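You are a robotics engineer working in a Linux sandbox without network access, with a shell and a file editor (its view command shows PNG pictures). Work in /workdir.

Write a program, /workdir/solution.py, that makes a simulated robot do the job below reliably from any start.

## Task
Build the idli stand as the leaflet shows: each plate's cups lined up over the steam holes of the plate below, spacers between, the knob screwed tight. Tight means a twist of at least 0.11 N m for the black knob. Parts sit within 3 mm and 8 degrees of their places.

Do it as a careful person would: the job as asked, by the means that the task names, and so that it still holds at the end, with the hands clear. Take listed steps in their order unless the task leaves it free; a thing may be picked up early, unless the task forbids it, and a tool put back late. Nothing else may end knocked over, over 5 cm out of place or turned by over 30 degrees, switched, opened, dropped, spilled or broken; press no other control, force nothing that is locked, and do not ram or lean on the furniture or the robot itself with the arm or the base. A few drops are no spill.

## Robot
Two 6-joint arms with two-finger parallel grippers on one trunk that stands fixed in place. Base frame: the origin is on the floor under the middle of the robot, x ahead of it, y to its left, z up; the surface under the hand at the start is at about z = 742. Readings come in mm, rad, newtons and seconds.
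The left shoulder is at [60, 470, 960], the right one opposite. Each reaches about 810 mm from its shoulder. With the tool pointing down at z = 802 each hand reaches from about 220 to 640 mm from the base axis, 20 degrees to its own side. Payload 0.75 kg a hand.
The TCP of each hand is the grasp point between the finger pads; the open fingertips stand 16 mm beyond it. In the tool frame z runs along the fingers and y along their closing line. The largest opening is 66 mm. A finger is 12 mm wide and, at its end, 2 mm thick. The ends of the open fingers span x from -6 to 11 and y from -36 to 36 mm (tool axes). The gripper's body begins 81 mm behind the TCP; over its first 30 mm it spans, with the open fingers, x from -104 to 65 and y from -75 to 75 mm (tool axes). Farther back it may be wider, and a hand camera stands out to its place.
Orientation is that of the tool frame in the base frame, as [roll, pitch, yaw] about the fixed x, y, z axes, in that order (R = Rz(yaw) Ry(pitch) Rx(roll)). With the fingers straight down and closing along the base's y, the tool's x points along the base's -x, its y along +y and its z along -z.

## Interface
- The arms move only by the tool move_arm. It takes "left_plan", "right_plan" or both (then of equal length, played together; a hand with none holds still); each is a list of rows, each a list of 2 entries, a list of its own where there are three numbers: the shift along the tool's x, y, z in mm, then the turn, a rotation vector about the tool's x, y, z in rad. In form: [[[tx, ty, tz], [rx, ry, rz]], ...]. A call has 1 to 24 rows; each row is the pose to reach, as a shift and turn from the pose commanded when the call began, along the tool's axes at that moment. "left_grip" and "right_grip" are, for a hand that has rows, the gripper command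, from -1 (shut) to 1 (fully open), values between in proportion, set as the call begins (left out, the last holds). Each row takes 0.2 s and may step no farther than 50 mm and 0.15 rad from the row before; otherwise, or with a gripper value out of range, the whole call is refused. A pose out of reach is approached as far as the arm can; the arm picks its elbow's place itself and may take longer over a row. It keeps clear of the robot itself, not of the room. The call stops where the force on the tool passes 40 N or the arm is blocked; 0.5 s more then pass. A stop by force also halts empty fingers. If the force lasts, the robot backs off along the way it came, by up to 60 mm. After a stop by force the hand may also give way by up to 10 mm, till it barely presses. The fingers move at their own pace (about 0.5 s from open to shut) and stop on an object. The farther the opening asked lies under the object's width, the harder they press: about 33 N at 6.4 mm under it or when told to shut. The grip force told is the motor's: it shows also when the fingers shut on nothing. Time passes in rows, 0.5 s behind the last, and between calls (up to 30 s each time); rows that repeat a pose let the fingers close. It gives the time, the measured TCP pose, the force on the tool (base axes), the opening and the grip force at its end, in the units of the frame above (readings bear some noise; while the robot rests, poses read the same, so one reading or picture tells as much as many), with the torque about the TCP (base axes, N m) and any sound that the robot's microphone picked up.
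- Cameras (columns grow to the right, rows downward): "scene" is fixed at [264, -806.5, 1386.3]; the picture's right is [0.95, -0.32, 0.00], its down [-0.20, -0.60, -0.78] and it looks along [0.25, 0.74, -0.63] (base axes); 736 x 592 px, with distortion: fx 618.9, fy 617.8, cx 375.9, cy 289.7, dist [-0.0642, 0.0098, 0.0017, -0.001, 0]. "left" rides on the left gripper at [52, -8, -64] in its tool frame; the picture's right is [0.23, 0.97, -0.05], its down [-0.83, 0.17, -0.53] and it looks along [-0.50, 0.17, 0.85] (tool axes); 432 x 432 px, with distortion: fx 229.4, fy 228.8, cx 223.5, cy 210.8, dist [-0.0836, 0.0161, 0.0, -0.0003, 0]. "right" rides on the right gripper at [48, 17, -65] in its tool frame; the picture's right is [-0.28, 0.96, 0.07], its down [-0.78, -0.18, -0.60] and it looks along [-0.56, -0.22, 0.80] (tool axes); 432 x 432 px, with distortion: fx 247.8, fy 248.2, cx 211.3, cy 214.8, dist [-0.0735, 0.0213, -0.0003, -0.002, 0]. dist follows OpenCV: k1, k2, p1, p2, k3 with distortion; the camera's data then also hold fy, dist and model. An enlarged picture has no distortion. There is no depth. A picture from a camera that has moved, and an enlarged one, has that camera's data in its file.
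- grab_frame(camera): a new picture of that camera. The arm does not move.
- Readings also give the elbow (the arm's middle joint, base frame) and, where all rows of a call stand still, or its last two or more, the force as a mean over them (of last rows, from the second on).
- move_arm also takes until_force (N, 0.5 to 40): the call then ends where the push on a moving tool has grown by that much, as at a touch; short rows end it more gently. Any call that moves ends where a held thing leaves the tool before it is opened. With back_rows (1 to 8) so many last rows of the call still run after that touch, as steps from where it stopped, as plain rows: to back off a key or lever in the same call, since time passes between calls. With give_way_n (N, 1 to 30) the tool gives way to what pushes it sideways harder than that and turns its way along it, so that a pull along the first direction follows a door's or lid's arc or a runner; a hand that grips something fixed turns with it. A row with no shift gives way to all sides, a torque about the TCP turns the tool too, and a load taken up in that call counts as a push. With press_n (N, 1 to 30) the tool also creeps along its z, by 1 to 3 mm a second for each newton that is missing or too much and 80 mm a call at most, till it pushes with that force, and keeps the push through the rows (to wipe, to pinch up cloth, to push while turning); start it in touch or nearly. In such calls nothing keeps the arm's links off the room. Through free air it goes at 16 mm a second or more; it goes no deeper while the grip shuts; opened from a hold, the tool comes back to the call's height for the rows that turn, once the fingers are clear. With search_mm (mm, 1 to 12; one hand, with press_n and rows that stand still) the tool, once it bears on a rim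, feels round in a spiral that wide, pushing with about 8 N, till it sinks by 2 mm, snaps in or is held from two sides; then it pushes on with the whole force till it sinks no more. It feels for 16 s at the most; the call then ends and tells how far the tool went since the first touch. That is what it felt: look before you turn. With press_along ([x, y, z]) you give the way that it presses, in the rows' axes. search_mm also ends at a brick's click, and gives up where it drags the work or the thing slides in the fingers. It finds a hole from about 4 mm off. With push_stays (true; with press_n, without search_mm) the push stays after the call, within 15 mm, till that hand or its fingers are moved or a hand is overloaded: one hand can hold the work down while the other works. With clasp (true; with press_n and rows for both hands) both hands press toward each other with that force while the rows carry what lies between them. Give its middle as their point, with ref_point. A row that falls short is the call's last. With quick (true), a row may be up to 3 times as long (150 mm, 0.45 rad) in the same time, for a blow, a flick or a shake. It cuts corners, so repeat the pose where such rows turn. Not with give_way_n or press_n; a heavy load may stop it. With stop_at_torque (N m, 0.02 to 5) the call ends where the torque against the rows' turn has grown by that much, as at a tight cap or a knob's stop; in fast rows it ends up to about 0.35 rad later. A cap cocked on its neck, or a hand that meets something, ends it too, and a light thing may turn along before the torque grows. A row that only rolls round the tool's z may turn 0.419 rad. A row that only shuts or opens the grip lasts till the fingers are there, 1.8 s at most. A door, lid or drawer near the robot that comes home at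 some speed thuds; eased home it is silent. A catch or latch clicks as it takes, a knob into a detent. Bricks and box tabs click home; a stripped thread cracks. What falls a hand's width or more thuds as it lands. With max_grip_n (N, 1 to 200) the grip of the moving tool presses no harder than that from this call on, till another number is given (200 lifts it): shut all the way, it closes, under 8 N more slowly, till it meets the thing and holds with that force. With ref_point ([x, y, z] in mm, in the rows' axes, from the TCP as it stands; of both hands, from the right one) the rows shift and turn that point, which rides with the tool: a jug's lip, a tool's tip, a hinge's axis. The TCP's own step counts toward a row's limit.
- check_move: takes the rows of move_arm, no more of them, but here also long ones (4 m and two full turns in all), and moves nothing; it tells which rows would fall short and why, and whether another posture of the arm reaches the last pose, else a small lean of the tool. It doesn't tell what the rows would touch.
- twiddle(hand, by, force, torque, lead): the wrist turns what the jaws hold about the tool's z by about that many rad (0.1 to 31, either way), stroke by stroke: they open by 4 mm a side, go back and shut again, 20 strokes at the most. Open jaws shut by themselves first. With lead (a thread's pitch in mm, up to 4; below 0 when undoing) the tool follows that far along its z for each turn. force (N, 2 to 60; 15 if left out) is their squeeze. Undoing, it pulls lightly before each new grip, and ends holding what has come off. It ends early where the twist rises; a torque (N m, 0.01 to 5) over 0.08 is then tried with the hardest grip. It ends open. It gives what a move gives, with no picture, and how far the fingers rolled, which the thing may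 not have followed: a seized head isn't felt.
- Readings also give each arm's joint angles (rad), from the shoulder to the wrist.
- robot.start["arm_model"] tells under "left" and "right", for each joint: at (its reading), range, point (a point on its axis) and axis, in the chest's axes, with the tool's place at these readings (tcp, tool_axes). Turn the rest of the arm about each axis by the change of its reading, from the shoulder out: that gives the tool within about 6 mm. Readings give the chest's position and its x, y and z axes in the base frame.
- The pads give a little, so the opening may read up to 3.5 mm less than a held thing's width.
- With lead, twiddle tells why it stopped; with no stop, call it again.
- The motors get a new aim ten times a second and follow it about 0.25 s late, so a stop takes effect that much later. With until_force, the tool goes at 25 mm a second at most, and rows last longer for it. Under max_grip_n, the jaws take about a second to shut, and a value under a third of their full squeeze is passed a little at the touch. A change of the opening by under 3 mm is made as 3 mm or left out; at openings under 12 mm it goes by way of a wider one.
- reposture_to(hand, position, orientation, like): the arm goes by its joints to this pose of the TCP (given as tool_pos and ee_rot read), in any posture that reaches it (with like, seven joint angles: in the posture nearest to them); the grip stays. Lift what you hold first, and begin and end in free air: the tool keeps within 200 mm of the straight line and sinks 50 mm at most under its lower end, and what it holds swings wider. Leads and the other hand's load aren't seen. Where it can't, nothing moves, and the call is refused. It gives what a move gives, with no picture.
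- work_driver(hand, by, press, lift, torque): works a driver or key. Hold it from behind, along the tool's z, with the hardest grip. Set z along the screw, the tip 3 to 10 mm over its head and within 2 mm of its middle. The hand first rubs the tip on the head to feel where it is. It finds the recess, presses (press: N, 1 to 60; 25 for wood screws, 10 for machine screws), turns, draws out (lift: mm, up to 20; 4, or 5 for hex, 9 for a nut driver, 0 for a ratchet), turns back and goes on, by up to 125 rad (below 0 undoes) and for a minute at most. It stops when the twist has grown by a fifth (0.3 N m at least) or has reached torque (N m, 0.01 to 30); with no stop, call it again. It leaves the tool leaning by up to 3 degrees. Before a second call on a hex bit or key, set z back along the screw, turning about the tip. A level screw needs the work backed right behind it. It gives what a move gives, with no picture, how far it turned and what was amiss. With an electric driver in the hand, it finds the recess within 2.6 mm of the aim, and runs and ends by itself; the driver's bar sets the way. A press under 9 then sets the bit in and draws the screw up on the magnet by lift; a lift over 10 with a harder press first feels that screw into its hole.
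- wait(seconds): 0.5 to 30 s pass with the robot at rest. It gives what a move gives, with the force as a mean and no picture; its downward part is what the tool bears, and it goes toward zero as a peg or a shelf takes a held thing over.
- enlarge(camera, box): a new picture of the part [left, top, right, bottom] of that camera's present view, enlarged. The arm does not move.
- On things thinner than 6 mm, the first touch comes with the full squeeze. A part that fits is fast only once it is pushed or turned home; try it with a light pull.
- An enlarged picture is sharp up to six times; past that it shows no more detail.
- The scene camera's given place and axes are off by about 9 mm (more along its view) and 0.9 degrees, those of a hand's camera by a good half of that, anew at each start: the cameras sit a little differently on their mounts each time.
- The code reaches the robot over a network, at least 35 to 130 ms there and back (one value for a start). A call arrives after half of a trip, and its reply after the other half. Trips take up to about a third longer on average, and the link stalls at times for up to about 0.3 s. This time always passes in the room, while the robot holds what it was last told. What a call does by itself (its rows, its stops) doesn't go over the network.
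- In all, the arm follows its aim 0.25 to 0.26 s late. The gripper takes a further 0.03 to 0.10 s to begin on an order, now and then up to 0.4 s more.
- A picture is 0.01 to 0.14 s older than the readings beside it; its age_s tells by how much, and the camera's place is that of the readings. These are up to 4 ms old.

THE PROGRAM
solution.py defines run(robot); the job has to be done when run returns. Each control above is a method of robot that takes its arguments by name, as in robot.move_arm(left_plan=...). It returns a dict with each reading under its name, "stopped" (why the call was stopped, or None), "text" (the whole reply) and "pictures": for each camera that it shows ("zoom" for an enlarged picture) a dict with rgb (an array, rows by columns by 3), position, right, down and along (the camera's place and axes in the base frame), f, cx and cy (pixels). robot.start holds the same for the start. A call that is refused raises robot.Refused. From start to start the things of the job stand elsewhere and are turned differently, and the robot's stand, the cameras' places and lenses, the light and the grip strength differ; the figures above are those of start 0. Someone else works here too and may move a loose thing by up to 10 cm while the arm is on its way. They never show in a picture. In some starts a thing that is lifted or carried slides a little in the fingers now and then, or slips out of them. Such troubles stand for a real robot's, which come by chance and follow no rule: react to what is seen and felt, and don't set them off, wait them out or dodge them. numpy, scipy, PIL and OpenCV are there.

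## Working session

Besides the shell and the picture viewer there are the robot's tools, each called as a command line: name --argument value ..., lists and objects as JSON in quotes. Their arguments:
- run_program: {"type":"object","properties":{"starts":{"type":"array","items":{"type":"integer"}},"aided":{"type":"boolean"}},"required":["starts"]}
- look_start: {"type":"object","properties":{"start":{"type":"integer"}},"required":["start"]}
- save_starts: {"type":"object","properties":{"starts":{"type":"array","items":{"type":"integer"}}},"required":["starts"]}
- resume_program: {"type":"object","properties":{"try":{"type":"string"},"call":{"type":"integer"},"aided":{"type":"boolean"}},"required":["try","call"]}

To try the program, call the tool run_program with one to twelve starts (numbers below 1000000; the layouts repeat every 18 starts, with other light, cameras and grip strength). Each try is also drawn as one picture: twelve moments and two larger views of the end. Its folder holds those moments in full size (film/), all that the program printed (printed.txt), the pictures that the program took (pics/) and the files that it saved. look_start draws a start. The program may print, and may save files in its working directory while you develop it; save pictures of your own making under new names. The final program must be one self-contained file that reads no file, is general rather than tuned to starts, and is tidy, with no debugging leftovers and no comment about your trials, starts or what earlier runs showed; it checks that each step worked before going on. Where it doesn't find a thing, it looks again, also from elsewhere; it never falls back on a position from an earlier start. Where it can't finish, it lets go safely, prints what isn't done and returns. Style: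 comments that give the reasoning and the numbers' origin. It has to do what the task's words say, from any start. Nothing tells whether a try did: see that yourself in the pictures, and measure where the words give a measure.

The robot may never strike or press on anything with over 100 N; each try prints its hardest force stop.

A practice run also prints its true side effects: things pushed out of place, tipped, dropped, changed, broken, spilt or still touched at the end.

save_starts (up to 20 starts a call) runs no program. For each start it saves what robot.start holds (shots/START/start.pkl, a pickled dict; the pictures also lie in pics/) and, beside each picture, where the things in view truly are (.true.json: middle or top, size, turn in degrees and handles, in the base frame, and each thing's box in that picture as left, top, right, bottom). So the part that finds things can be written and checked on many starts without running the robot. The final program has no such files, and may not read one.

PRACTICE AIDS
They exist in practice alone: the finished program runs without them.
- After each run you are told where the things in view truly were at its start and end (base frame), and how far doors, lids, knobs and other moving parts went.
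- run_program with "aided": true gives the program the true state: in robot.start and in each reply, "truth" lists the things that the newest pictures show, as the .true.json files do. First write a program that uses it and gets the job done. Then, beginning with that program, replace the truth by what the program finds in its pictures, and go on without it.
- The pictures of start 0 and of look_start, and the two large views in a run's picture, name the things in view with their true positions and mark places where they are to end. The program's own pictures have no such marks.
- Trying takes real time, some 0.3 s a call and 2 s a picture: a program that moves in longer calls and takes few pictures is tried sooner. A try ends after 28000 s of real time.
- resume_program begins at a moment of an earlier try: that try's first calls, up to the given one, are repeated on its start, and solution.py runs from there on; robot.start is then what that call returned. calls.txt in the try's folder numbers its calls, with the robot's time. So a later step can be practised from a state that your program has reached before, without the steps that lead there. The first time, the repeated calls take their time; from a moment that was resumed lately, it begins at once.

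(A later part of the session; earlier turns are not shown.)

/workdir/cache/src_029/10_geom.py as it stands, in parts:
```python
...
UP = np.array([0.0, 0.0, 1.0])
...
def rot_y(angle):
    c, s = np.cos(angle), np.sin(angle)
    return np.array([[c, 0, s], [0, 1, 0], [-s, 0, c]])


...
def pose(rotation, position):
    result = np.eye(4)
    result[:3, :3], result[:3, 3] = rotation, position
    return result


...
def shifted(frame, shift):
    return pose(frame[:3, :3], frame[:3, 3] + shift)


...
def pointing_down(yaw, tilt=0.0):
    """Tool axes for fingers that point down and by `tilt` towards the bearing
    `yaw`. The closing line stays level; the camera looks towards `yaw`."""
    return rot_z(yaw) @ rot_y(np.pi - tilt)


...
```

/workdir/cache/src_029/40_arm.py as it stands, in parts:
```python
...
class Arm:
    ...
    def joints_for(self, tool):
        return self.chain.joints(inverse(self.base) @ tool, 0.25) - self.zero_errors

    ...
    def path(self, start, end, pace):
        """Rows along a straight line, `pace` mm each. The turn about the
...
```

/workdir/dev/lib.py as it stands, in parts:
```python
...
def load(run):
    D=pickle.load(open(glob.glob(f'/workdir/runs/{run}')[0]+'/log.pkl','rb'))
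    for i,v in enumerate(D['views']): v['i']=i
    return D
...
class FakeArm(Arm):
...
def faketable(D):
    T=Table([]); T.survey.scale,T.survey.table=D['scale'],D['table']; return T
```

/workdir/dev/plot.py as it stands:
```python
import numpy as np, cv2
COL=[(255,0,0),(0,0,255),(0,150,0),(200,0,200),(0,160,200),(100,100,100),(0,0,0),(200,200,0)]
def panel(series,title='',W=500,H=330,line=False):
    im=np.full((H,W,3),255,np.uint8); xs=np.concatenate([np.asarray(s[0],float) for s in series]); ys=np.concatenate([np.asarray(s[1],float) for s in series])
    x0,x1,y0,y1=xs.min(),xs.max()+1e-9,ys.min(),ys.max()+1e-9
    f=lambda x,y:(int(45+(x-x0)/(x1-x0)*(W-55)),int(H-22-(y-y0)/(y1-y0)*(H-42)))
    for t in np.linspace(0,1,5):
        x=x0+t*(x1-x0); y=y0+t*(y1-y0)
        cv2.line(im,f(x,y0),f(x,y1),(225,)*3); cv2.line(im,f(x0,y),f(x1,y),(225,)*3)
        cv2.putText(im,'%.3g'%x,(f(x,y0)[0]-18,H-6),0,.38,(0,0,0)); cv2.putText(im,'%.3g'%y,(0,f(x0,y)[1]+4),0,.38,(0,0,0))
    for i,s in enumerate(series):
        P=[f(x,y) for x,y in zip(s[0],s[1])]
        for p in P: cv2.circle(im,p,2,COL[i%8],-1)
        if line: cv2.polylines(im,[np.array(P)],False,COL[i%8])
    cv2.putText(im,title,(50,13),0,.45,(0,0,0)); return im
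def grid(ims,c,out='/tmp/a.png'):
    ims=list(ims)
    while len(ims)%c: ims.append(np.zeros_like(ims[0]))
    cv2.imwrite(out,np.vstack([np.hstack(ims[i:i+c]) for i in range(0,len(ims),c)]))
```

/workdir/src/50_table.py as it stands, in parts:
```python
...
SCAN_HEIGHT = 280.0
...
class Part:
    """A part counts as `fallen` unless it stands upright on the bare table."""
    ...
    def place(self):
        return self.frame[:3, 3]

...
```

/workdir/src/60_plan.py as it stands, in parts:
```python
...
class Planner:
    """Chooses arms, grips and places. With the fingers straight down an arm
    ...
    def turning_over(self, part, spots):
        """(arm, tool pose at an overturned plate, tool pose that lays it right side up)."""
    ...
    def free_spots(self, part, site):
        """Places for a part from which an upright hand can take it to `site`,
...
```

```bash
cd /workdir; cat src/80_job.py
```

```text
# ----------------------------------------------------------------- the job

# The task allows a plate 8 degrees, which are measured to 1. The top plate is held
# to less than those below it, so that one that has passed does not fail later.
MOST_TURN = np.radians([4.5, 6.5, 6.5])
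# The task asks for 0.11 N m; the reading scatters by 0.02, friction by as much.
TIGHT = 0.18
# How far the last joint is turned each way; the controller stops it at 2.97 rad.
WRIST_LIMIT = 2.8
# Each attempt looks the table over anew and goes on from what it finds.
ATTEMPTS = 12


class Job:
    def __init__(self, robot):
        self.robot = robot
        self.arms = [Arm(robot, hand) for hand in ("left", "right")]
        self.table = Table(self.arms)
        self.planner = Planner(self.table)
        self.load = None
        # Parts on the rod, and the knob's pose and twist there.
        self.count, self.knob, self.twist = 0, None, 0.0

    def seat(self):
        """The height at which the next part's underside comes to rest."""
        table = self.table
        if self.count == 0:
            return table.height + COLLAR_TOP * table.scale
        if ORDER[self.count] == "knob":
            return table.height + (ROD_TOP - KNOB_LEAD_IN) * table.scale
        return table.top_plate[2, 3] + (HUB_HEIGHT + (self.count % 2 == 0) * SPACER_HEIGHT) * table.scale

    def inspect(self, arm):
        """Counts the parts on the rod, from the top plate's height and from
        whether a spacer or the knob sits on it."""
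        table, scale = self.table, self.table.scale
        near = table.stand.place + COLLAR_TOP * UP
        if table.top_plate is not None:
            near[2] = table.top_plate[2, 3]
        evidence = 0.0
        for turn in (0.0, 0.8, -0.8):
            table.hover(arm, near, turn)
            plate = find_plate(arm.look(near, PLATE_RADIUS + 12), near, scale, 15)
            frame = table.examine(arm, "foot", near, 15) if plate is None else plate
            if frame is None:
                continue
            table.stand.place[:2], table.top_plate, self.count = frame[:2, 3], plate, 0
            if plate is None:
                return
            hub, self.count = apply(plate, HUB_HEIGHT * scale * UP), 2 * round(table.tier(plate)) - 1
            if not 0 < self.count < len(ORDER) or lean(plate) > 0.08:
                self.count = 0
            elif ORDER[self.count] == "knob":
                self.knob, agreement = knob_on_hub(arm.look(hub + 16 * UP, 30), hub, scale)
                evidence += 2 * (agreement - 0.38)
            else:
                evidence += spacer_evidence(arm.look(hub + 8 * UP, 22), hub, scale)
            if abs(evidence) > 0.25:
                self.count += int(evidence > 0)
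                return
        raise Trouble("the stand cannot be made out where it was")

    def find_tip(self, arm):
        """The middle of the rod's top, where sight lines from three sides meet."""
        table = self.table
        tip = table.stand.place + ROD_TOP * table.scale * UP
        lines = []
        for turn in (0.0, 0.8, -0.8, -0.4, 0.4):
            table.hover(arm, tip, turn)
            view = arm.look(tip - 8 * UP, 18)
            frame, agreement = best_fit(view, "rod", [pose(np.eye(3), tip)], table.scale, [9, 9, 0, 0, 0, 0], 4)
            if agreement > 0.35:
                sight = unit(frame[:3, 3] - view.eye)
                across = np.eye(3) - np.outer(sight, sight)
                lines.append(np.c_[across, across @ frame[:3, 3]])
            for three in itertools.combinations(lines, 3):
                system = np.vstack(three)
                point = np.linalg.lstsq(system[:, :3], system[:, 3], rcond=None)[0]
                if np.abs(system @ np.r_[point, -1]).max() < 0.6 and length(point - tip) < 4:
                    return point
        raise Trouble("the rod's tip cannot be made out")

    def turn_errors(self, arm):
        """(agreement, angle) for the plates on the rod, from the top: how far each is
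        from lining up with the one below, as the parked arm sees it from the side."""
        table, errors = self.table, []
        table.park(arm)
        view = arm.look((table.top_plate[:3, 3] + table.stand.place + COLLAR_TOP * UP) / 2, PLATE_RADIUS + 20)
        above, _ = best_fit(view, "plate", [table.top_plate], table.scale, [9, 9, 2, 0.01, 0.01, 0.01], 4)
        for _ in range((self.count - 1) // 2):
            below, agreement = find_covered(view, above, table.scale)
            errors.append((agreement, abs(wrap(bearing(above[:, 0]) - bearing(below[:, 0]) - THIRD / 2, THIRD))))
            above = below
        return errors

    def lined_up(self):
        """How many parts lie below the first plate whose cups miss the steam holes.
        In doubt the other arm looks too, and the clearer sight counts."""
        if self.count < 3:
            return self.count
        near, far = sorted(self.arms, key=lambda arm: length(arm.tool[:3, 3] - self.table.stand.place))
        errors = self.turn_errors(far)
        if any(agreement < 0.35 or angle > most for (agreement, angle), most in zip(errors, MOST_TURN)):
            errors = list(map(max, errors, self.turn_errors(near)))
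        return min((2 * (len(errors) - depth) for depth, (agreement, angle) in enumerate(errors)
                    if agreement > 0.3 and angle > MOST_TURN[depth]), default=self.count)

    def pick(self, arm, part, tool):
        """Takes a part, after a last look from close by whether it is still there."""
        table, kind = self.table, part.kind
        grip = inverse(part.frame) @ tool
        if kind == "foot" and not any(loose.fallen for loose in table.parts):
            self.inspect(arm)
        table.park(table.other(arm))
        table.travel(arm, shifted(part.frame @ grip, (80 if kind == "foot" else 45) * UP), APPROACH_OPENING[kind])
        if kind != "foot":
            seen = track(arm, kind, part.frame, table.scale, held=False)
            if seen is None and not (kind in SMALL and part.fallen):
                self.planner.failed_grips.append(tool)
                raise Trouble(f"a {kind} is not seen where it was")
            part.frame = part.frame if seen is None else seen
        tool = part.frame @ grip
        arm.settle(shifted(tool, (55 if kind == "foot" else 20) * UP), across=2, upright=5)
        arm.lower(tool, step=3.5)
        if length(apply(arm.tool, TIP) - apply(tool, TIP)) > 4:
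            self.planner.failed_grips.append(tool)
            raise Trouble(f"the hand does not get to a {kind}")
        arm.grip(0)
        self.load = Load(table, arm, part)
        arm.rise(20, pace=5)
        self.load.check()

    def deliver(self, target):
        self.load.carry(target)
        self.load.check()
        self.load.set_down(target)
        self.load = None

    def turn_over(self, arm, part, tool, goal):
        """Slips a finger under a plate's rim and swings the plate over, like a page."""
        table, ahead = self.table, part.frame[:3, :3] @ unit(tool[:3, 2] @ part.frame[:3, :3] * [1, 1, 0])
        table.park(table.other(arm))
        table.travel(arm, shifted(tool, 45 * UP - 18 * ahead), FULL_OPENING)
        arm.settle(shifted(tool, 15 * UP - 18 * ahead), across=2, upright=5, angle=0.02)
        for back in range(18, -1, -3):
            arm.lower(shifted(tool, -back * ahead))
            arm.settle(shifted(tool, -back * ahead), across=1.5)
        arm.grip(0)
        arm.rise(60, pace=5)
        # The pinch lines the plate up with the fingers.
        load = Load(table, arm, part)
        load.held = pose(rot([np.pi / 2, 0, 0]), TIP + (PLATE_RADIUS - 6) * UP)
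        load.carry(goal @ load.held)
        arm.lower(goal, step=4)
        arm.grip(FULL_OPENING)
        arm.go(arm.tool @ pose(np.eye(3), -40 * UP), pace=8)
        arm.rise(70)

    def move(self, part, spots):
        """Puts a part, or the stand, on one of `spots`, and returns the arm that did."""
        planner, overturned = self.planner, part.kind == "plate" and lean(part.frame) > np.pi / 2
        plan = planner.turning_over(part, spots) if overturned else planner.to_table(part, planner.holds(part), spots)
        if plan is None:
            if part is not self.table.stand:
                self.uncover(part.middle)
            raise Trouble(f"no arm can move the {part.kind} from where it is")
        arm, tool, target = plan
        if overturned:
            self.turn_over(arm, part, tool, target)
        else:
            self.pick(arm, part, tool)
            self.deliver(target)
        return arm

    def uncover(self, place):
        """Parts the stand from what lies too close to it to be seen or taken."""
        table = self.table
        gap = length((place - table.stand.place)[:2])
        if self.count % 2 and gap < PLATE_RADIUS and place[2] > table.top_plate[2, 3] - 6:
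            self.take_off()
        elif gap < 170:
            self.arrange(self.planner.site(shun=place))

    def arrange(self, site):
        """Clears a site and puts the stand there."""
        table = self.table
        for part in table.parts:
            if self.planner.in_the_way(part, site) and not part.fallen:
                self.move(part, self.planner.free_spots(part, site))
        if length(site - table.stand.place[:2]) > 0:
            self.inspect(self.move(table.stand, [site]))

    def tidy(self):
        """Looks the table over, and stands up what has fallen, from the top down."""
        table = self.table
        for _ in range(6):
            table.scan(self.count)
            fallen = [part for part in table.parts if part.fallen]
            if not fallen:
                return
            part = max(fallen, key=lambda part: part.middle[2])
            self.move(part, self.planner.free_spots(part, table.stand.place[:2]))
        raise Trouble("a part does not stay upright")

    def watch_stand(self, arm):
        """Returns a test of whether the stand's edges still lie where they now
        do in the picture of a parked arm."""
        table = self.table
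        kind, frame = ("plate", table.top_plate) if self.count else ("foot", table.stand.frame)
        aim = frame[:3, 3].copy(), RADIUS[kind] + 15
        view = arm.look(*aim)
        outline = outline_of(kind, frame, view, table.scale)
        frame, agreement = view.fit(outline, frame, [9, 9, 2, 0.01, 0.01, 0.01], 4)
        return lambda: arm.look(*aim).agreement(apply(frame, outline)) > 0.5 * agreement - 0.05

    def choose(self, kind):
        """The nearest part of a kind, and the way to take it to the rod's top."""
        table = self.table
        yaws = ANY_YAW
        if kind == "plate" and self.count:
            yaws = bearing(table.top_plate[:, 0]) + THIRD * np.array([0.5, 1.5, 2.5])
        targets = [pose(rot_z(yaw), table.stand.place + ROD_TOP * table.scale * UP) for yaw in yaws]
        parts = sorted((part for part in table.parts if part.kind == kind),
                       key=lambda part: length(part.place - table.stand.place))
        if not parts:
            # A small part can roll in under the lowest plate.
            if kind in SMALL:
                self.uncover(table.stand.place)
            raise Trouble(f"no {kind} is to be seen")
        for _ in range(3):
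            for part in parts:
                plan = self.planner.transfer(part, self.planner.holds(part), targets, onto_stand=True)
                if plan is not None:
                    return (part,) + plan
            self.move(parts[0], self.planner.free_spots(parts[0], table.stand.place[:2]))
        raise Trouble(f"no arm can take a {kind} to the rod")

    def add(self, kind):
        """Puts the next part on the rod."""
        table, before = self.table, self.count
        part, arm, tool, target = self.choose(kind)
        self.inspect(arm)
        if self.count != before:
            raise Trouble("the rod does not hold what it should")
        tip = self.find_tip(arm)
        unmoved = self.watch_stand(table.other(arm))
        self.pick(arm, part, tool)
        load, mouth = self.load, -(kind == "plate") * HUB_BELOW * table.scale * UP
        yaw = bearing(target[:, 0])
        if kind == "plate" and before:
            yaw += wrap(bearing(table.top_plate[:, 0]) + THIRD / 2 - yaw, THIRD)
        target = pose(rot_z(yaw), tip - mouth)
        load.carry(target)
        for _ in range(3):
            load.check()
            goal, point = load.tool_for(target), apply(load.held, mouth)
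            arm.settle(shifted(goal, 14 * UP), point)
            if not unmoved():
                table.stand_doubt = 100.0
                raise Trouble("the stand has moved")
            if arm.lower(shifted(goal, -7 * UP), point):
                break
            arm.rise(25)
        else:
            raise Trouble(f"the {kind} does not go onto the rod")
        # The part is let go 1.5 mm short of its seat, since fingertips that bear on
        # a plate turn it as they open. The rod, which stands between the fingers,
        # must stay short of the palm, 97 mm up.
        depth = min(tip[2] - self.seat() - 1.5, 91 / -goal[2, 2])
        if kind == "plate":
            table.top_plate = shifted(target, (self.seat() - tip[2]) * UP)
        # From here on the rod keeps the part, whatever happens.
        self.load, self.count = None, before + 1
        table.parts.remove(part)
        arm.lower(shifted(goal, (10 - depth) * UP), point, step=6)
        if kind == "plate" and before and load.measure():
            goal, point = load.tool_for(target), apply(load.held, mouth)
            arm.settle(shifted(goal, (8 - depth) * UP), point, across=1.5, upright=5, angle=0.04)
        arm.lower(shifted(goal, -depth * UP), point, step=3)
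        arm.grip(44)
        arm.rise(depth + 30, pace=15)
        self.inspect(arm)
        if self.count != before + 1:
            raise Trouble(f"the {kind} is not seen on the rod")

    def take_on_rod(self, arm, tool, opening):
        """Brings the open fingers down along the rod to `tool`."""
        table = self.table
        above = table.height + (ROD_TOP + KNOB_HEIGHT) * table.scale - apply(tool, TIP)[2]
        table.park(table.other(arm))
        table.travel(arm, shifted(tool, (above + 25) * UP), opening)
        arm.settle(shifted(tool, above * UP), upright=5, angle=0.02)
        arm.lower(shifted(tool, 8 * UP), step=6)
        arm.lower(tool, step=3)
        if length(apply(arm.tool, TIP) - apply(tool, TIP)) > 4:
            raise Trouble("the hand does not get down the rod")

    def take_off(self):
        """Lifts the top plate or spacer off the rod and puts it on the table."""
        table, kind = self.table, ORDER[self.count - 1]
        part = Part(kind, shifted(table.top_plate, (kind == "spacer") * HUB_HEIGHT * table.scale * UP))
        plan = self.planner.to_table(part, self.planner.holds(part),
                                     self.planner.free_spots(part, table.stand.place[:2]))
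        if plan is None:
            raise Trouble(f"no arm can take the {kind} off the rod")
        arm, tool, target = plan
        self.take_on_rod(arm, tool, APPROACH_OPENING[kind])
        arm.grip(0)
        load, tool = Load(table, arm, part), arm.tool
        for lift in np.arange(8, table.height + ROD_TOP * table.scale + 25 - part.place[2], 8):
            arm.settle(shifted(tool, lift * UP), across=1.5, upright=5)
        self.load, self.count = load, self.count - 1
        table.parts.append(part)
        if kind == "plate":
            table.top_plate = shifted(table.top_plate, -TIER * table.scale * UP) if self.count else None
        load.check()
        self.deliver(target)
        self.inspect(arm)

    def wind_back(self, arm):
        """Opens and rolls back by whole lobes, as far as the last joint goes."""
        arm.balance()
        arm.grip(50)
        arm.roll(-LOBE * ((arm.chain.joints(arm.command)[5] + WRIST_LIMIT) // LOBE), 0.35)

    def tighten(self, arm):
        """Turns the knob on in small steps until it is tight, and returns the
        twist reached. The table's friction alone holds the stand against only
        0.13 N m, so the hand bears down; above 20 N the pads would slide off."""
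        arm.roll(-0.08, 0.1)
        arm.roll(0.08, 0.03)
        friction = (arm.twist() + arm.twist()) / 2
        arm.grip(0)
        twists = [0.0]
        for force in (12, 17):
            arm.bear_down(force)
            # Past its seat the knob takes 0.4 N m for each rad: 0.025 a step.
            for _ in range(12):
                arm.roll(0.06, 0.03)
                twists.append(arm.twist() - friction)
                if min(twists[-2:]) > TIGHT:
                    return min(twists[-2:])
            if np.mean(twists[-4:]) < TIGHT / 2:
                break
        return min(twists[-2:])

    def screw(self):
        """Runs the knob down, about five turns, in strokes of the last joint.
        Lets go early if the hand strays from the knob's head."""
        table, axis = self.table, TIP * [0, 1, 1]
        # The fingers go on two lobes, with the wrist's axis on the rod's.
        arm, tool = self.planner.grip_on_rod(Part("knob", self.knob), tilts=[0.0], point=axis)
        self.take_on_rod(arm, tool, 50)
        resists = False
        for _ in range(10):
            strayed = apply(arm.tool, axis) - apply(table.top_plate, HUB_HEIGHT * table.scale * UP)
            if length(strayed[:2]) > 8 or not 4 < strayed[2] < 20 or lean(arm.tool) < np.pi - 0.05:
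                break
            if resists:
                self.twist, resists = self.tighten(arm), False
                if self.twist > TIGHT:
                    break
            else:
                arm.grip(0)
                if not 20 < arm.opening < 34:
                    raise Trouble("the knob is not between the fingers")
                # Unless the hand follows the knob down, the thread lifts the stand.
                arm.bear_down(5)
                stroke = WRIST_LIMIT - arm.chain.joints(arm.command)[5]
                resists = bool(arm.roll(stroke, 0.12, stop_at_torque=0.08)["stopped"])
            self.wind_back(arm)
            upright = pointing_down(bearing(arm.tool[:, 1]) - np.pi / 2)
            arm.settle(pose(upright, tool[:3, 3]), axis, across=1.5, upright=2.5, angle=0.02)
        arm.balance()
        arm.grip(50)
        arm.rise(45)
        self.inspect(arm)
        # The stop at a torque has left the command known only to some mm.
        arm.reposture(arm.tool)

    def knob_gap(self):
        return self.knob[2, 3] - apply(self.table.top_plate, HUB_HEIGHT * self.table.scale * UP)[2]

    def build(self):
        table = self.table
        if not table.calibrated:
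            table.calibrate()
        self.tidy()
        self.inspect(table.nearest_arm(table.stand.place))
        self.arrange(self.planner.site())
        for _ in range(2 * len(ORDER)):
            if self.count < len(ORDER):
                for _ in range(self.count - self.lined_up()):
                    self.take_off()
                self.add(ORDER[self.count])
        for _ in range(4):
            if self.count == len(ORDER) and self.twist <= TIGHT:
                self.screw()
        if self.count < len(ORDER) or self.twist <= TIGHT or self.knob_gap() > 3.5:
            raise Trouble("the knob is not screwed home")
        if self.lined_up() < self.count:
            raise Trouble("a plate has turned under the knob")

    def put_back(self):
        """Sets what is still in the hand down near where it was taken."""
        load, self.load = self.load, None
        if load is None:
            return
        arm, part = load.arm, load.part
        self.table.lost_at = arm.tool[:2, 3]
        if arm.opening > 3:
            spots = [part.place[:2]]
            if part.kind != "foot":
                spots = self.planner.free_spots(part, self.table.stand.place[:2]) + spots
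            arm.rise(30)
            part.frame = load.frame
            plan = self.planner.to_table(part, [(0.0, arm, arm.tool)], spots)
            target = pose(part.frame[:3, :3], self.table.resting(part.kind, spots[-1])) if plan is None else plan[2]
            load.carry(target)
            load.set_down(target)

    def withdraw(self):
        """Lets go and takes both hands out of the way, straight up at first."""
        for arm in self.arms:
            if arm.opening < 28:
                arm.grip(arm.opening + 16)
            if arm.tool[2, 3] < self.table.height + ROD_TOP + 40:
                arm.rise(40)
            self.table.park(arm)
            arm.reposture(arm.tool)

    def attempt(self, step):
        """Whether a step works. A ValueError is a fit that came to nothing."""
        try:
            step()
        except (Trouble, self.robot.Refused, ValueError) as trouble:
            print(f"Trouble: {trouble}.")
            return False
        return True

    def not_done(self):
        if self.count < len(ORDER):
            return "still to go on the rod: " + ", ".join(ORDER[self.count:]) + "; the knob is not tight"
        return "the knob is not known to be tight"


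def run(robot):
    job = Job(robot)
    for _ in range(ATTEMPTS):
        built = job.attempt(job.build)
        job.attempt(job.put_back)
        clear = any(job.attempt(job.withdraw) for _ in range(3))
        if not clear:
            print("Not done: the hands are not clear.")
        if built or not clear:
            break
    print("The stand is built and its knob is tight." if built else f"Not done: {job.not_done()}.")
```

```bash
cd /workdir; cat dev/dbg.py dev/dbg2.py dev/rs.py dev/only_one.py dev/only_tidy.py dev/tr.sh dev/pr.sh dev/sv.py dev/ed.py; ls runs | tail -8
```

```text
# ---- dev only
import pickle, time as _time, traceback
np.set_printoptions(precision=2, suppress=True, linewidth=200)
VIEWS=[]; TRUTH=[None]; LAST=[None]
_look=Arm.look
def _dlook(self,point=None,radius=0.0,tag=None):
    import sys
    e=self.robot.enlarge; box={}
    class R:
        def enlarge(s,**k):
            r=e(**k); box['p']=r['pictures']['zoom']; TRUTH[0]=r.get('truth'); return r
    rb=self.robot; self.robot=R()
    try: v=_look(self,point,radius)
    finally: self.robot=rb
    p=box['p']; v.n=len(VIEWS)
    VIEWS.append(dict(tag=tag or sys._getframe(1).f_code.co_name,h=self.hand,pic=dict(jpg=cv2.imencode('.png',p['rgb'])[1],f=p['f'],cx=p['cx'],cy=p['cy']),cam=v.camera,tool=self.tool,reading=self.reading,command=self.command,w=self.opening,point=point,radius=radius,truth=TRUTH[0],notes=[]))
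    v.notes=VIEWS[-1]['notes']
    return v
Arm.look=_dlook
_fit=View.fit
def _dfit(self,outline,frame,*a,**k):
    r=_fit(self,outline,frame,*a,**k)
    if hasattr(self,'notes'): self.notes.append((apply(r[0],outline),r[1],r[0],frame))
    return r
View.fit=_dfit
_read=Arm.read
def _dread(self,reply):
    LAST[0]=reply; return _read(self,reply)
Arm.read=_dread
def dump(**k):
    pickle.dump(dict(views=VIEWS,**k),open('log.pkl','wb'))
def P(T): return f"{T[:3,3]} lean {np.degrees(T[:2,2])} yaw {np.degrees(bearing(T[:,0])):.1f}"
def cached(T,robot):
    import os,glob
    key='cal_%.1f_%.1f.pkl'%(robot.start['left_tool_pos'][0],robot.start['pictures']['left']['f'])
    fs=glob.glob('/workdir/runs/*/'+key)
    if fs:
        A,T.survey.scale,T.survey.table,parts,T.top=pickle.load(open(sorted(fs)[-1],'rb')); T.parts=[Part(*p) for p in parts]
        for a,x in zip(T.arms,A):
            a.zero_errors,a.base_error,a.mount=x; a.reposture(pose(pointing_down(0), [340, 440 * a.side, T.height + SCAN_HEIGHT]))
    else:
        T.calibrate(); T.scan()
        pickle.dump(([(a.zero_errors,a.base_error,a.mount) for a in T.arms],T.scale,T.height,[(p.kind,p.frame) for p in T.parts],T.top),open(key,'wb'))

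def fmt(x):
    if isinstance(x,np.ndarray): return P(x) if x.shape==(4,4) else str(x)
    if isinstance(x,Arm): return x.hand
    if isinstance(x,Part): return f'{x.kind}{x.place.round()}'+'!'*int(x.fallen)
    if isinstance(x,(list,tuple)): return '('+', '.join(map(fmt,x[:4]))+')'
    if isinstance(x,float): return '%.2f'%x
    return str(x)
def say(*a): print(f"{LAST[0]['time']:.0f}s v{len(VIEWS)-1}",*a)
def spy(owner,name,pre=None,post=None):
    f=owner[name] if isinstance(owner,dict) else getattr(owner,name)
    def g(*a,**k):
        if pre: say(name,pre(*a))
        r=f(*a,**k)
        if post: say(' ',name,'->',post(r,*a))
        return r
    if isinstance(owner,dict): owner[name]=g
    else: setattr(owner,name,g)
def ag(): return ' '.join('%.2f'%n[1] for n in VIEWS[-1]['notes'])
def tl(a,t): return f"tilt {np.pi-lean(t):.2f} turn {wrap(bearing(t[:,1])-np.pi/2-a.outward(t[:3,3])):.2f} slack {a.slack(t):.2f}"
spy(Job,'add',lambda s,k:'=========== '+k)
spy(Job,'move',lambda s,p,*a:'======= '+fmt(p)+fmt(a))
spy(Job,'pick',lambda s,a,p,t:f"{a.hand} {fmt(p)} {tl(a,t)}")
spy(Job,'inspect',None,lambda r,s,a:f"{a.hand} count {s.count} {fmt(s.table.top_plate) if s.count else s.table.stand.place} z/s {s.count and (s.table.top_plate[2,3]-s.table.height)/s.table.scale:.1f} [{ag()}]")
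spy(Job,'find_tip',None,lambda r,s,a:f"{r} rel {r-s.table.stand.place-ROD_TOP*s.table.scale*UP} "+' '.join('%.2f'%v['notes'][0][1] for v in VIEWS[-5:] if v['tag']=='find_tip'))
spy(Table,'calibrate',None,lambda r,s:f"n {len(s.survey.sightings)} good {list(s.survey.good_sightings.values())} misfit {np.percentile(length(s.survey._misfits())[:2*len(s.survey.sightings):2],[50,90,100])} tips {len(s.survey.tips)} scale {s.scale:.3f} z {s.height:.1f}")
spy(Table,'scan',None,lambda r,s,*a:' '.join(map(fmt,[s.stand]+[p for p in s.parts if p.fallen]))+' '+''.join(sorted(p.kind[0] for p in s.parts if not p.fallen)))
spy(globals(),'track',None,lambda r,a,k,f,*x:f"{k} w {a.opening} [{ag()}] "+('None' if r is None else f"{(inverse(f)@r)[:3,3]} {np.degrees(rotvec(inverse(f)@r))}"))
spy(Arm,'lower',None,lambda r,a,g,p=TIP,*x:f"{r} gap {apply(a.tool,p)-apply(g,p)} lag {a.reading[2,3]-a.command[2,3]:.1f} {tl(a,g)} w {a.opening}")
_cal=Table.calibrate
def _ccal(T):
    import glob
    st=T.arms[0].robot.start
    key='cal3_%.1f_%.1f.pkl'%(st['left_tool_pos'][0],st['pictures']['left']['f'])
    fs=glob.glob('/workdir/runs/*/'+key) if USE_CACHE else []
    if fs:
        A,T.survey.scale,T.survey.table=pickle.load(open(sorted(fs)[-1],'rb'))
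        for a,x in zip(T.arms,A):
            T.calibrated=True; a.zero_errors,a.base,a.mount=x; a.reposture(pose(pointing_down(0), [340, 440 * a.side, T.height + SCAN_HEIGHT]))
    else:
        _cal(T)
        pickle.dump(([(a.zero_errors,a.base,a.mount) for a in T.arms],T.scale,T.height),open(key,'wb'))
Table.calibrate=_ccal
USE_CACHE=True
_run=run; JOB=[]
_init=Job.__init__
def _dinit(s,r): JOB.append(s); _init(s,r)
Job.__init__=_dinit
_att=Job.attempt
def _datt(s,step):
    def f():
        try: step()
        except ValueError: traceback.print_exc(file=__import__('sys').stdout); raise
        except Exception: say('-----'); raise
    return _att(s,f)
Job.attempt=_datt
def run(robot):
    try: _run(robot)
    except BaseException: traceback.print_exc(file=__import__('sys').stdout)
    J=JOB[0]
    T=J.table
    dump(**EXTRA,scale=T.scale,table=T.height,start=robot.start,arms=[(a.zero_errors,a.base,a.mount,a.command) for a in T.arms],stand=T.stand and T.stand.frame,top_plate=T.top_plate,room=T.room,load=J.load and (J.load.arm.hand,J.load.held))
    print('\n'*30+' '*2500)
STEPS=open('steps.txt','w')
_send=Arm.send
def _dsend(s,c,*a,**k):
    import sys
    f=sys._getframe(1); names=f.f_code.co_name+'<'+f.f_back.f_code.co_name
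    try: return _send(s,c,*a,**k)
    finally:
        r=LAST[0]; t=s.tool
        print(r['time'],s.hand[0],names,len(c),'tip',apply(t,TIP).round(1),'ax',np.degrees(t[:2,2]).round(1),'yaw %.1f'%np.degrees(bearing(t[:,1])),'lead',(1000*(s.chain.joints(s.command)-s.chain.joints(s.reading))).round().astype(int),'F',r[s.hand+'_ft_force'],'w',s.opening,r['stopped'] or '',r.get('sound') or '',file=STEPS,flush=True)
Arm.send=_dsend
EXTRA={}
spy(Job,'screw',lambda s:'=========== ',lambda r,s:f"twist {s.twist:.3f} gap {s.knob[2,3]-s.table.top_plate[2,3]-10*s.table.scale:.1f}")
spy(Job,'tighten',None,lambda r,*a:'%.3f'%r)
spy(Arm,'twist',None,lambda r,*a:'%.3f'%r)
spy(globals(),'knob_on_hub',None,lambda r,v,h,s:f"{r[0][:3,3]-h} {r[1]:.2f}")
spy(Table,'unexplained',None,lambda r,*a:str(r))
spy(Job,'take_off',lambda s:'=========== ')
spy(Job,'uncover',lambda s,p:str(p))
spy(Job,'turn_errors',None,lambda r,s,a:a.hand+' '+' '.join('%.2f/%.1f'%(x,np.degrees(y)) for x,y in r))
spy(globals(),'find_fallen',None,lambda r,v,k,*a:f"{k} {r[1]:.2f} {r[0][:3,3].round()} lean {lean(r[0]):.2f}")
spy(Table,'note',lambda s,k,f:f"{k} {f[:3,3].round(1)} lean {lean(f):.2f}")
spy(Planner,'to_table',None,lambda r,s,p,h,sp:f"holds {len(h)} best {h[0][0] if h else 0:.2f} spots {len(sp)} "+('None' if r is None else f"{r[0].hand} {tl(r[0],r[1])} -> {r[2][:3,3].round()} lean {lean(r[2]):.2f} {tl(r[0],r[2]@inverse(p.frame)@r[1])}"))
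spy(Planner,'turning_over',None,lambda r,*a:'to_table '+('None' if r is None else f"{r[0].hand} {r[1][:3,3].round()} {tl(r[0],r[1])} -> {r[2][:3,3].round()} {tl(r[0],r[2])}"))
# rs.py RUN CALL : prepares /workdir/cache/resume.pkl and builds solution.py for resume_program
import sys,pickle,re,os,numpy as np
run,call=sys.argv[1],int(sys.argv[2]); d='/workdir/runs/'+run
t=float([l.split()[1] for l in open(d+'/calls.txt') if l.split()[0]==str(call)][0])
D=pickle.load(open(d+'/log.pkl','rb')); D.pop('views')
S=D.get('resumed') or dict(count=0,place=None,yaw=0,lost=None)
for l in open(d+'/printed.txt'):
    m=re.match(r'(\d+)s .*inspect -> \w+ count (\d) \[([^\]]*)\](?:.*yaw (\S+))?',l)
    if m and int(m[1])<=t: S.update(count=int(m[2]),place=np.array(m[3].split(),float),yaw=np.radians(float(m[4] or 0)))
    m=re.search(r'scan -> foot\[([^\]]*)\]',l)
    if m and S['place'] is None: S['place']=np.array(m[1].split(),float)
for l in open(d+'/steps.txt'):
    if 'left the tool' in l and float(l.split()[0])<=t: S['lost']=np.array(re.search(r'tip \[([^\]]*)\]',l)[1].split(),float)[:2]
D['resumed']=S; print(S); pickle.dump(D,open('/workdir/cache/resume.pkl','wb'))
os.system('/workdir/mk.sh dev/dbg.py dev/dbg2.py dev/resume.py '+' '.join(sys.argv[3:]))

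def _one(J):
    T=J.table; T.scan(J.count); p=max((p for p in T.parts if p.fallen),key=lambda p:p.middle[2])
    for name in ('grip','rise','go'):
        def w(f):
            def g(a,*x,**k):
                r=f(a,*x,**k)
                if a.tool[2,3]<T.height+200: T.other(a).look(a.tool[:3,3],110,tag='side')
                return r
            return g
        setattr(Arm,name,w(getattr(Arm,name)))
    J.move(p,J.planner.free_spots(p,T.stand.place[:2]))
Job.build=_one
ATTEMPTS=1

def _tidy_only(J):
    J.tidy(); J.inspect(J.table.nearest_arm(J.table.stand.place)); J.lined_up()
Job.build=_tidy_only
ATTEMPTS=3
#!/bin/bash
# tr.sh RUN : troubles of each start
for d in $(ls -dv /workdir/runs/$1_*); do echo "== $(basename $d) $(grep -o 'screw -> .*' $d/printed.txt | tr '\n' ' ')"; grep -E -A1 -- '-----|Traceback' $d/printed.txt | grep -v '^--$' | sed 's/-----//; s/Trouble: //' | paste - - | awk '{t=$1" "$2; $1="";$2=""; if($0==p){n++}else{if(n)print "     x"n" more"; n=0; print "  ",t,$0}; p=$0} END{if(n)print "     x"n" more"}' | cut -c1-150 | head -${2:-8}; grep -E 'Not done|Error' $d/printed.txt|head -3; done
#!/bin/bash
# pr.sh RUN : the main events
grep -E "=====|-----|Trouble|scan ->|find_fallen|to_table|unexplained|uncover|turn_errors|Error|File|screw ->|done|built" /workdir/runs/$1*/printed.txt -h | sed -E 's/ +/ /g; s/\[ /[/g; s/\. / /g; s/\.\]/]/g; s/=+/=/; s/did not finish a move \(stopped in row [0-9]+ \((left|right) hand\)//; s/; the commanded.*//; s/ slack [-0-9.]+//g' | awk '/find_fallen/{if($6>0.4)printf "[%s %s %s %s %s lean %s] ",$5,$6,$7,$8,$9,$11; else printf "%s ",$6; next} /unexplained/{printf "u%s,%s ",$5,$6; next} /turn_errors/{if($0~/\/([3-9]|[0-9][0-9])\./)printf "{%s %s %s} ",$6,$7,$8; next} / add =/{printf "+%s ",$5; next} /-----/{printf "\n%s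 %s ",$1,$2; next} / move =/{sub(/\(\(.*/,""); printf "%s ",$0; next} /screw =/{next} {print}' | cut -c1-${2:-260} | head -${3:-24}
# sv.py run size cols sel...   sel: tag | a-b | n
from lib import *
D=load(sys.argv[1]); V=D['views']; size,cols=int(sys.argv[2]),int(sys.argv[3]); L=[]
for s in sys.argv[4:]:
    if s[0].isdigit():
        a,_,b=s.partition('-'); L+=V[int(a):int(b or a)+1]
    else: L+=[v for v in V if v['tag']==s]
import os
if os.path.exists('/tmp/a.png'): os.remove('/tmp/a.png')
grid([show(v,size) for v in L],cols)
def sub(f,*pairs):
    s=open('/workdir/src/'+f).read()
    for a,b in zip(pairs[::2],pairs[1::2]):
        assert a in s,(f,a); s=s.replace(a,b)
    open('/workdir/src/'+f,'w').write(s)
def cut(f,a,b,new):
    s=open('/workdir/src/'+f).read(); i=s.index(a); j=s.index(b,i) if b else len(s); open('/workdir/src/'+f,'w').write(s[:i]+new+s[j:])
029_start0
030_start7
031_start9
032_start9
033_start5
034_start13
035_start12
036_start7
```

```bash
cd /workdir; cat dev/resume.py; grep -v '^\s*$' runs/036_start7/printed.txt | tail -20 | cut -c1-250; tail -8 runs/036_start7/steps.txt | cut -c1-260; tail -12 runs/036_start7/calls.txt | cut -c1-700
```

```text
_D=pickle.load(open('/workdir/cache/resume.pkl','rb')); EXTRA['resumed']=_D['resumed']
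_init2=Job.__init__
def _rinit(J,r):
    _init2(J,r); T=J.table; S=_D['resumed']
    T.survey.scale,T.survey.table,T.room,T.calibrated=_D['scale'],_D['table'],_D.get('room'),True; now=r.wait(seconds=.5)
    if T.room is not None: T.top=T.room>0
    for a,x in zip(J.arms,_D['arms']):
        a.zero_errors,a.base,a.mount,_=x; a.read(now); a.command=shifted(a.reading,8*UP)
    J.count=S['count']
    if S['place'] is not None:
        T.stand=Part('foot',pose(np.eye(3),T.resting('foot',S['place'])))
        if J.count: T.top_plate=pose(rot_z(S['yaw']),S['place'])
    if S['lost'] is not None: T.lost_at=S['lost']
    J.withdraw()
Job.__init__=_rinit
_run2=run
def run(robot):
    class R:
        start=_D['start']
        def __getattr__(s,n): return getattr(robot,n)
    _run2(R())
574s v14 note plate [506.9  38.2 749.8] lean 3.14
574s v16 note plate [387.4 190.4 749.6] lean 0.00
577s v18 note foot [330.6  10.6 739.3] lean 0.00
591s v30 note plate [ 411.1 -444.6  750. ] lean 0.00
591s v33 note spacer [ 252.3 -311.5  739.3] lean 0.00
594s v36 note plate [ 516.8 -276.3  749.1] lean 0.01
602s v44 note spacer [ 335.9 -113.4  739.3] lean 0.00
612s v50   unexplained -> [ 394. -272.]
612s v50   scan -> foot[331.  11. 739.] plate[507.  38. 750.]! pppss
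612s v50 move ======= plate[507.  38. 750.]!(([430. 380.], [380. 390.], [430. 430.], [390. 460.]))
612s v50   turning_over -> to_table left [509.  99. 778.] tilt 1.05 turn -2.55 slack 0.08 -> [385. 340. 782.] tilt 1.05 turn 2.74 slack 0.16
619s v50 -----
Trouble: the left arm did not finish a move (out of reach).
Not done: still to go on the rod: plate, spacer, plate, spacer, plate, spacer, plate, knob; the knob is not tight.
594.5 r go<travel 8 tip [ 441.9 -429.9  997.6] ax [-1.1 -0.1] yaw 89.8 lead [ -2  -2 -18   0   0  -4] F [-8.4, -0.2, -3.1] w 66.0  
597.2 r go<travel 8 tip [ 462.7 -233.5  998.7] ax [-0.9 -0.5] yaw 107.4 lead [  0   3 -21   0   0   5] F [-10.7, -6.4, -4.1] w 66.0  
599.4 r go<travel 7 tip [417.6 -61.8 989.4] ax [-0.8 -0.9] yaw 113.2 lead [  0 -16   1   1  -7   5] F [-11.5, -12.8, -5.9] w 66.0  
601.5 r go<travel 7 tip [266.3 -59.1 987.8] ax [-0.7 -1.7] yaw 96.0 lead [ -3 -33  -2   2   2   2] F [7.5, 12.4, 3.1] w 66.0  
605.8 r go<travel 8 tip [ 255.8 -248.6  998.3] ax [-0.8 -1. ] yaw 90.1 lead [ -6 -20   3   1  -4  -4] F [5.1, 6.1, 1.6] w 66.0  
611.8 r go<travel 23 tip [ 336.2 -394.8  997.7] ax [ 4.1 29.4] yaw 170.3 lead [ -2  -2 -17   5   1  -2] F [-6.5, 1.7, -2.1] w 66.0  
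619.4 l go<g 61 tip [425.4 248.2 962.5] ax [-21.5  27.5] yaw 156.0 lead [0 0 0 0 0 0] F [-12.6, 9.4, -1.9] w 65.7  
627.3 l go<g 34 tip [ 335.9  394.2 1001.2] ax [  5.4 -29.8] yaw 10.1 lead [ -4  17 -27   8   9  -6] F [-5.3, -1.6, -2.8] w 65.7  
661 605.8 s move_arm
662 605.8 s enlarge
663 606.0 s enlarge
664 606.5 s enlarge
665 606.6 s enlarge
666 611.8 s move_arm
667 617.2 s move_arm
668 619.4 s move_arm
669 624.8 s move_arm
670 627.3 s move_arm
671 628.1 s reposture_to
672 628.9 s reposture_to
```

```bash
cd /workdir/dev; cat lib.py; cat t5.py | head -50
```

```text
import glob,pickle,sys
for _f in sorted(glob.glob('/workdir/src/[1-8]*.py')): exec(compile(open(_f).read(),_f,'exec'))
from plot import *
np.set_printoptions(precision=2,suppress=True,linewidth=200)
def camT(p): return pose(Rotation.from_matrix(np.c_[p['right'],p['down'],p['along']]).as_matrix(),p['position'])
def draw(rgb,view=None,outs=(),pts=(),size=432,text=''):
    k=size/rgb.shape[1]; im=cv2.resize(np.ascontiguousarray(rgb[:,:,::-1]),None,fx=k,fy=k,interpolation=cv2.INTER_AREA if k<1 else cv2.INTER_CUBIC)
    for i,o in enumerate(outs):
        for u in view.pixels(o[:,0] if o.ndim==3 else o):
            if np.abs(u).max()<5000: cv2.circle(im,tuple(int(round(16*v)) for v in (u+.5)*k-.5),10,[(0,0,255),(0,255,255),(255,0,0),(255,0,255)][i%4],-1,cv2.LINE_AA,4)
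    for u in pts: cv2.circle(im,tuple(int(v) for v in (np.array(u)+.5)*k),5,(255,255,0),1)
    cv2.putText(im,text,(2,12),0,.42,(0,255,255)); return im
def load(run):
    D=pickle.load(open(glob.glob(f'/workdir/runs/{run}')[0]+'/log.pkl','rb'))
    for i,v in enumerate(D['views']): v['i']=i
    return D
def vw(v):
    if 'rgb' not in v['pic']: v['pic']['rgb']=cv2.imdecode(v['pic']['jpg'],1)
    return View(v['pic'],v['cam'])
def show(v,size=300,outs=None,flip=True,gain=1.):
    view=vw(v)
    if outs is None: outs=[max(v['notes'],key=lambda n:n[1])[0]] if v['notes'] else []
    im=draw(np.clip(v['pic']['rgb']*gain,0,255).astype(np.uint8),view,outs,size=size)
    if flip: im=np.ascontiguousarray(im[::-1,::-1])
    cv2.putText(im,f"{v['i']} {v['h'][0]} {v['tag']} "+' '.join('%.2f'%n[1] for n in v['notes'][:4]),(2,12),0,.42,(0,255,255)); return im

class FakeArm(Arm):
    def __init__(s,D,v):
        s.hand=v['h']; s.chain=Chain(D['start'],s.hand); s.zero_errors,s.base,s.mount,_=D['arms'][s.hand=='right']; s.reading=v['reading']; s.opening=v['w']; s.v=v; s.side=1 if s.hand=='left' else -1
    def look(s,*a): return vw(s.v)
def faketable(D):
    T=Table([]); T.survey.scale,T.survey.table=D['scale'],D['table']; return T
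from lib import *
import time
from multiprocessing import Pool
def job(r):
    D=load(r); s=D['scale']; out=[]
    for v in D['views'][:200]:
        if v['tag']!='identify': continue
        w=vw(v); t=time.process_time(); f=find_plate(w,v['point'],s,45,1.2); t=time.process_time()-t
        out.append((r,v['i'],t,None if f is None else ((f[2,3]-D['table'])/s,lean(f),w.agreement(apply(f,outline_of('plate',f,w,s))),lean(side_up(w,f,s)))))
    return out
if __name__=='__main__':
    R=sum(Pool(4).map(job,('027_start16','027_start17','027_start2','027_start4','025_start1','025_start3','025_start5','025_start7','025_start8','025_start9','025_start11','025_start13')),[])
    F=np.array([x[3] for x in R if x[3]]); print(len(R),len(F),np.mean([x[2] for x in R]))
    low=F[F[:,0]<18]; print(np.percentile(low,[0,5,50,95,100],axis=0).round(3).T.tolist()); print(F[F[:,0]>=18].round(3).tolist())
```

```bash
cd /workdir/dev; cat > t6.py <<'E'
from lib import *
D=load('036_start7'); v=[v for v in D['views'] if v['h']=='left'][-1]
a=FakeArm(D,v); T=faketable(D); T.arms=[a,FakeArm(D,[v for v in D['views'] if v['h']=='right'][-1])]; T.room=D['room']
T.stand=Part('foot',D['stand']); p=Part('plate',pose(rot_y(np.pi),[506.9,38.2,749.8]),True)
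T.parts=[p]+[Part('plate',pose(np.eye(3),x)) for x in ([387.4,190.4,749.6],[411,-444,750],[516,-276,750])]+[Part('spacer',pose(np.eye(3),[335.9,-113,739]))]
P=Planner(T); arm,tool,goal=P.turning_over(p,P.free_spots(p,T.stand.place[:2]))
print(a.chain.ranges.T)
park=pose(pointing_down(-1.4, 0.55), [340, 400, T.height + SCAN_HEIGHT])
print(arm.hand,tool,goal)
for r in arm.path(park,shifted(tool,175*UP),35)[::5]: print(r[:3,3],arm.joints_for(r))
print(arm.joints_for(tool))
for r in arm.path(shifted(tool,150*UP),shifted(goal,150*UP),35)[::5]: print(r[:3,3],arm.joints_for(r))
print(arm.joints_for(goal))
E
python t6.py
```

```text
[[-3.05 -1.82  0.03 -3.05 -1.83 -3.05]
 [ 3.05  1.22  3.11  3.05  2.2   3.05]]
left [[  0.97  -0.13  -0.22 518.95]
 [ -0.26  -0.48  -0.84  97.45]
 [ -0.     0.87  -0.5  778.18]
 [  0.     0.     0.     1.  ]] [[  0.71  -0.35   0.61 384.71]
 [ -0.71  -0.35   0.61 339.94]
 [ -0.    -0.87  -0.5  781.64]
 [  0.     0.     0.     1.  ]]
[ 343.25  394.5  1018.05] [ 0.1  -0.31  2.13 -0.56  1.26  1.62]
[ 359.52  367.   1012.05] [-0.17 -0.4   2.22 -0.32  0.9   0.95]
[ 375.79  339.49 1006.04] [-0.49 -0.32  2.17  0.24  0.85 -0.03]
[ 392.06  311.99 1000.03] [-0.68 -0.09  1.96  0.52  1.12 -0.68]
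[408.33 284.48 994.03] [-0.74  0.2   1.63  0.52  1.48 -1.02]
[424.59 256.98 988.02] [-0.71  0.5   1.21  0.42  1.85 -1.26]
[440.86 229.47 982.01] [-0.64  0.84  0.64  0.25  2.27 -1.51]
[457.13 201.97 976.01] [-0.56  0.98  0.45 -0.11  2.43 -1.97]
[473.4  174.47 970.  ] [-0.48  1.02  0.45 -0.51  2.34 -2.46]
[489.66 146.96 963.99] [-0.41  1.04  0.45 -0.81  2.12 -2.82]
[505.93 119.46 957.99] [-0.37  0.98  0.61 -0.96  1.76 -2.99]
[-0.38  1.09  1.07 -1.18  1.2  -2.62]
[517.46 100.15 928.22] [-0.38  0.85  0.99 -1.05  1.39 -2.89]
[510.   113.62 928.41] [-0.4   1.1   0.45 -0.89  1.83 -2.92]
[502.54 127.09 928.6 ] [-0.45  1.08  0.45 -0.7   2.05 -2.65]
[495.08 140.56 928.8 ] [-0.51  1.06  0.45 -0.45  2.17 -2.29]
[487.62 154.03 928.99] [-0.57  1.03  0.45 -0.19  2.19 -1.89]
[480.17 167.51 929.18] [-0.62  1.01  0.45  0.01  2.13 -1.49]
[472.71 180.98 929.37] [-0.65  0.83  0.74  0.12  1.87 -1.13]
[465.25 194.45 929.56] [-0.65  0.61  1.11  0.14  1.57 -0.78]
[457.79 207.92 929.76] [-0.61  0.48  1.33  0.09  1.37 -0.37]
[450.34 221.39 929.95] [-0.55  0.41  1.44 -0.03  1.29  0.1 ]
[442.88 234.86 930.14] [-0.49  0.4   1.45 -0.13  1.35  0.56]
[435.42 248.33 930.33] [-0.46  0.45  1.39 -0.16  1.5   0.97]
[427.96 261.81 930.52] [-0.46  0.52  1.3  -0.11  1.68  1.33]
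[420.5  275.28 930.71] [-0.5   0.57  1.25  0.02  1.81  1.66]
[413.05 288.75 930.91] [-0.57  0.57  1.28  0.2   1.86  1.97]
[405.59 302.22 931.1 ] [-0.65  0.52  1.42  0.42  1.79  2.23]
[398.13 315.69 931.29] [-0.75  0.42  1.65  0.64  1.64  2.4 ]
[390.67 329.16 931.48] [-0.84  0.29  1.94  0.88  1.44  2.46]
[-0.89  0.63  2.18  1.29  1.11  1.98]
```

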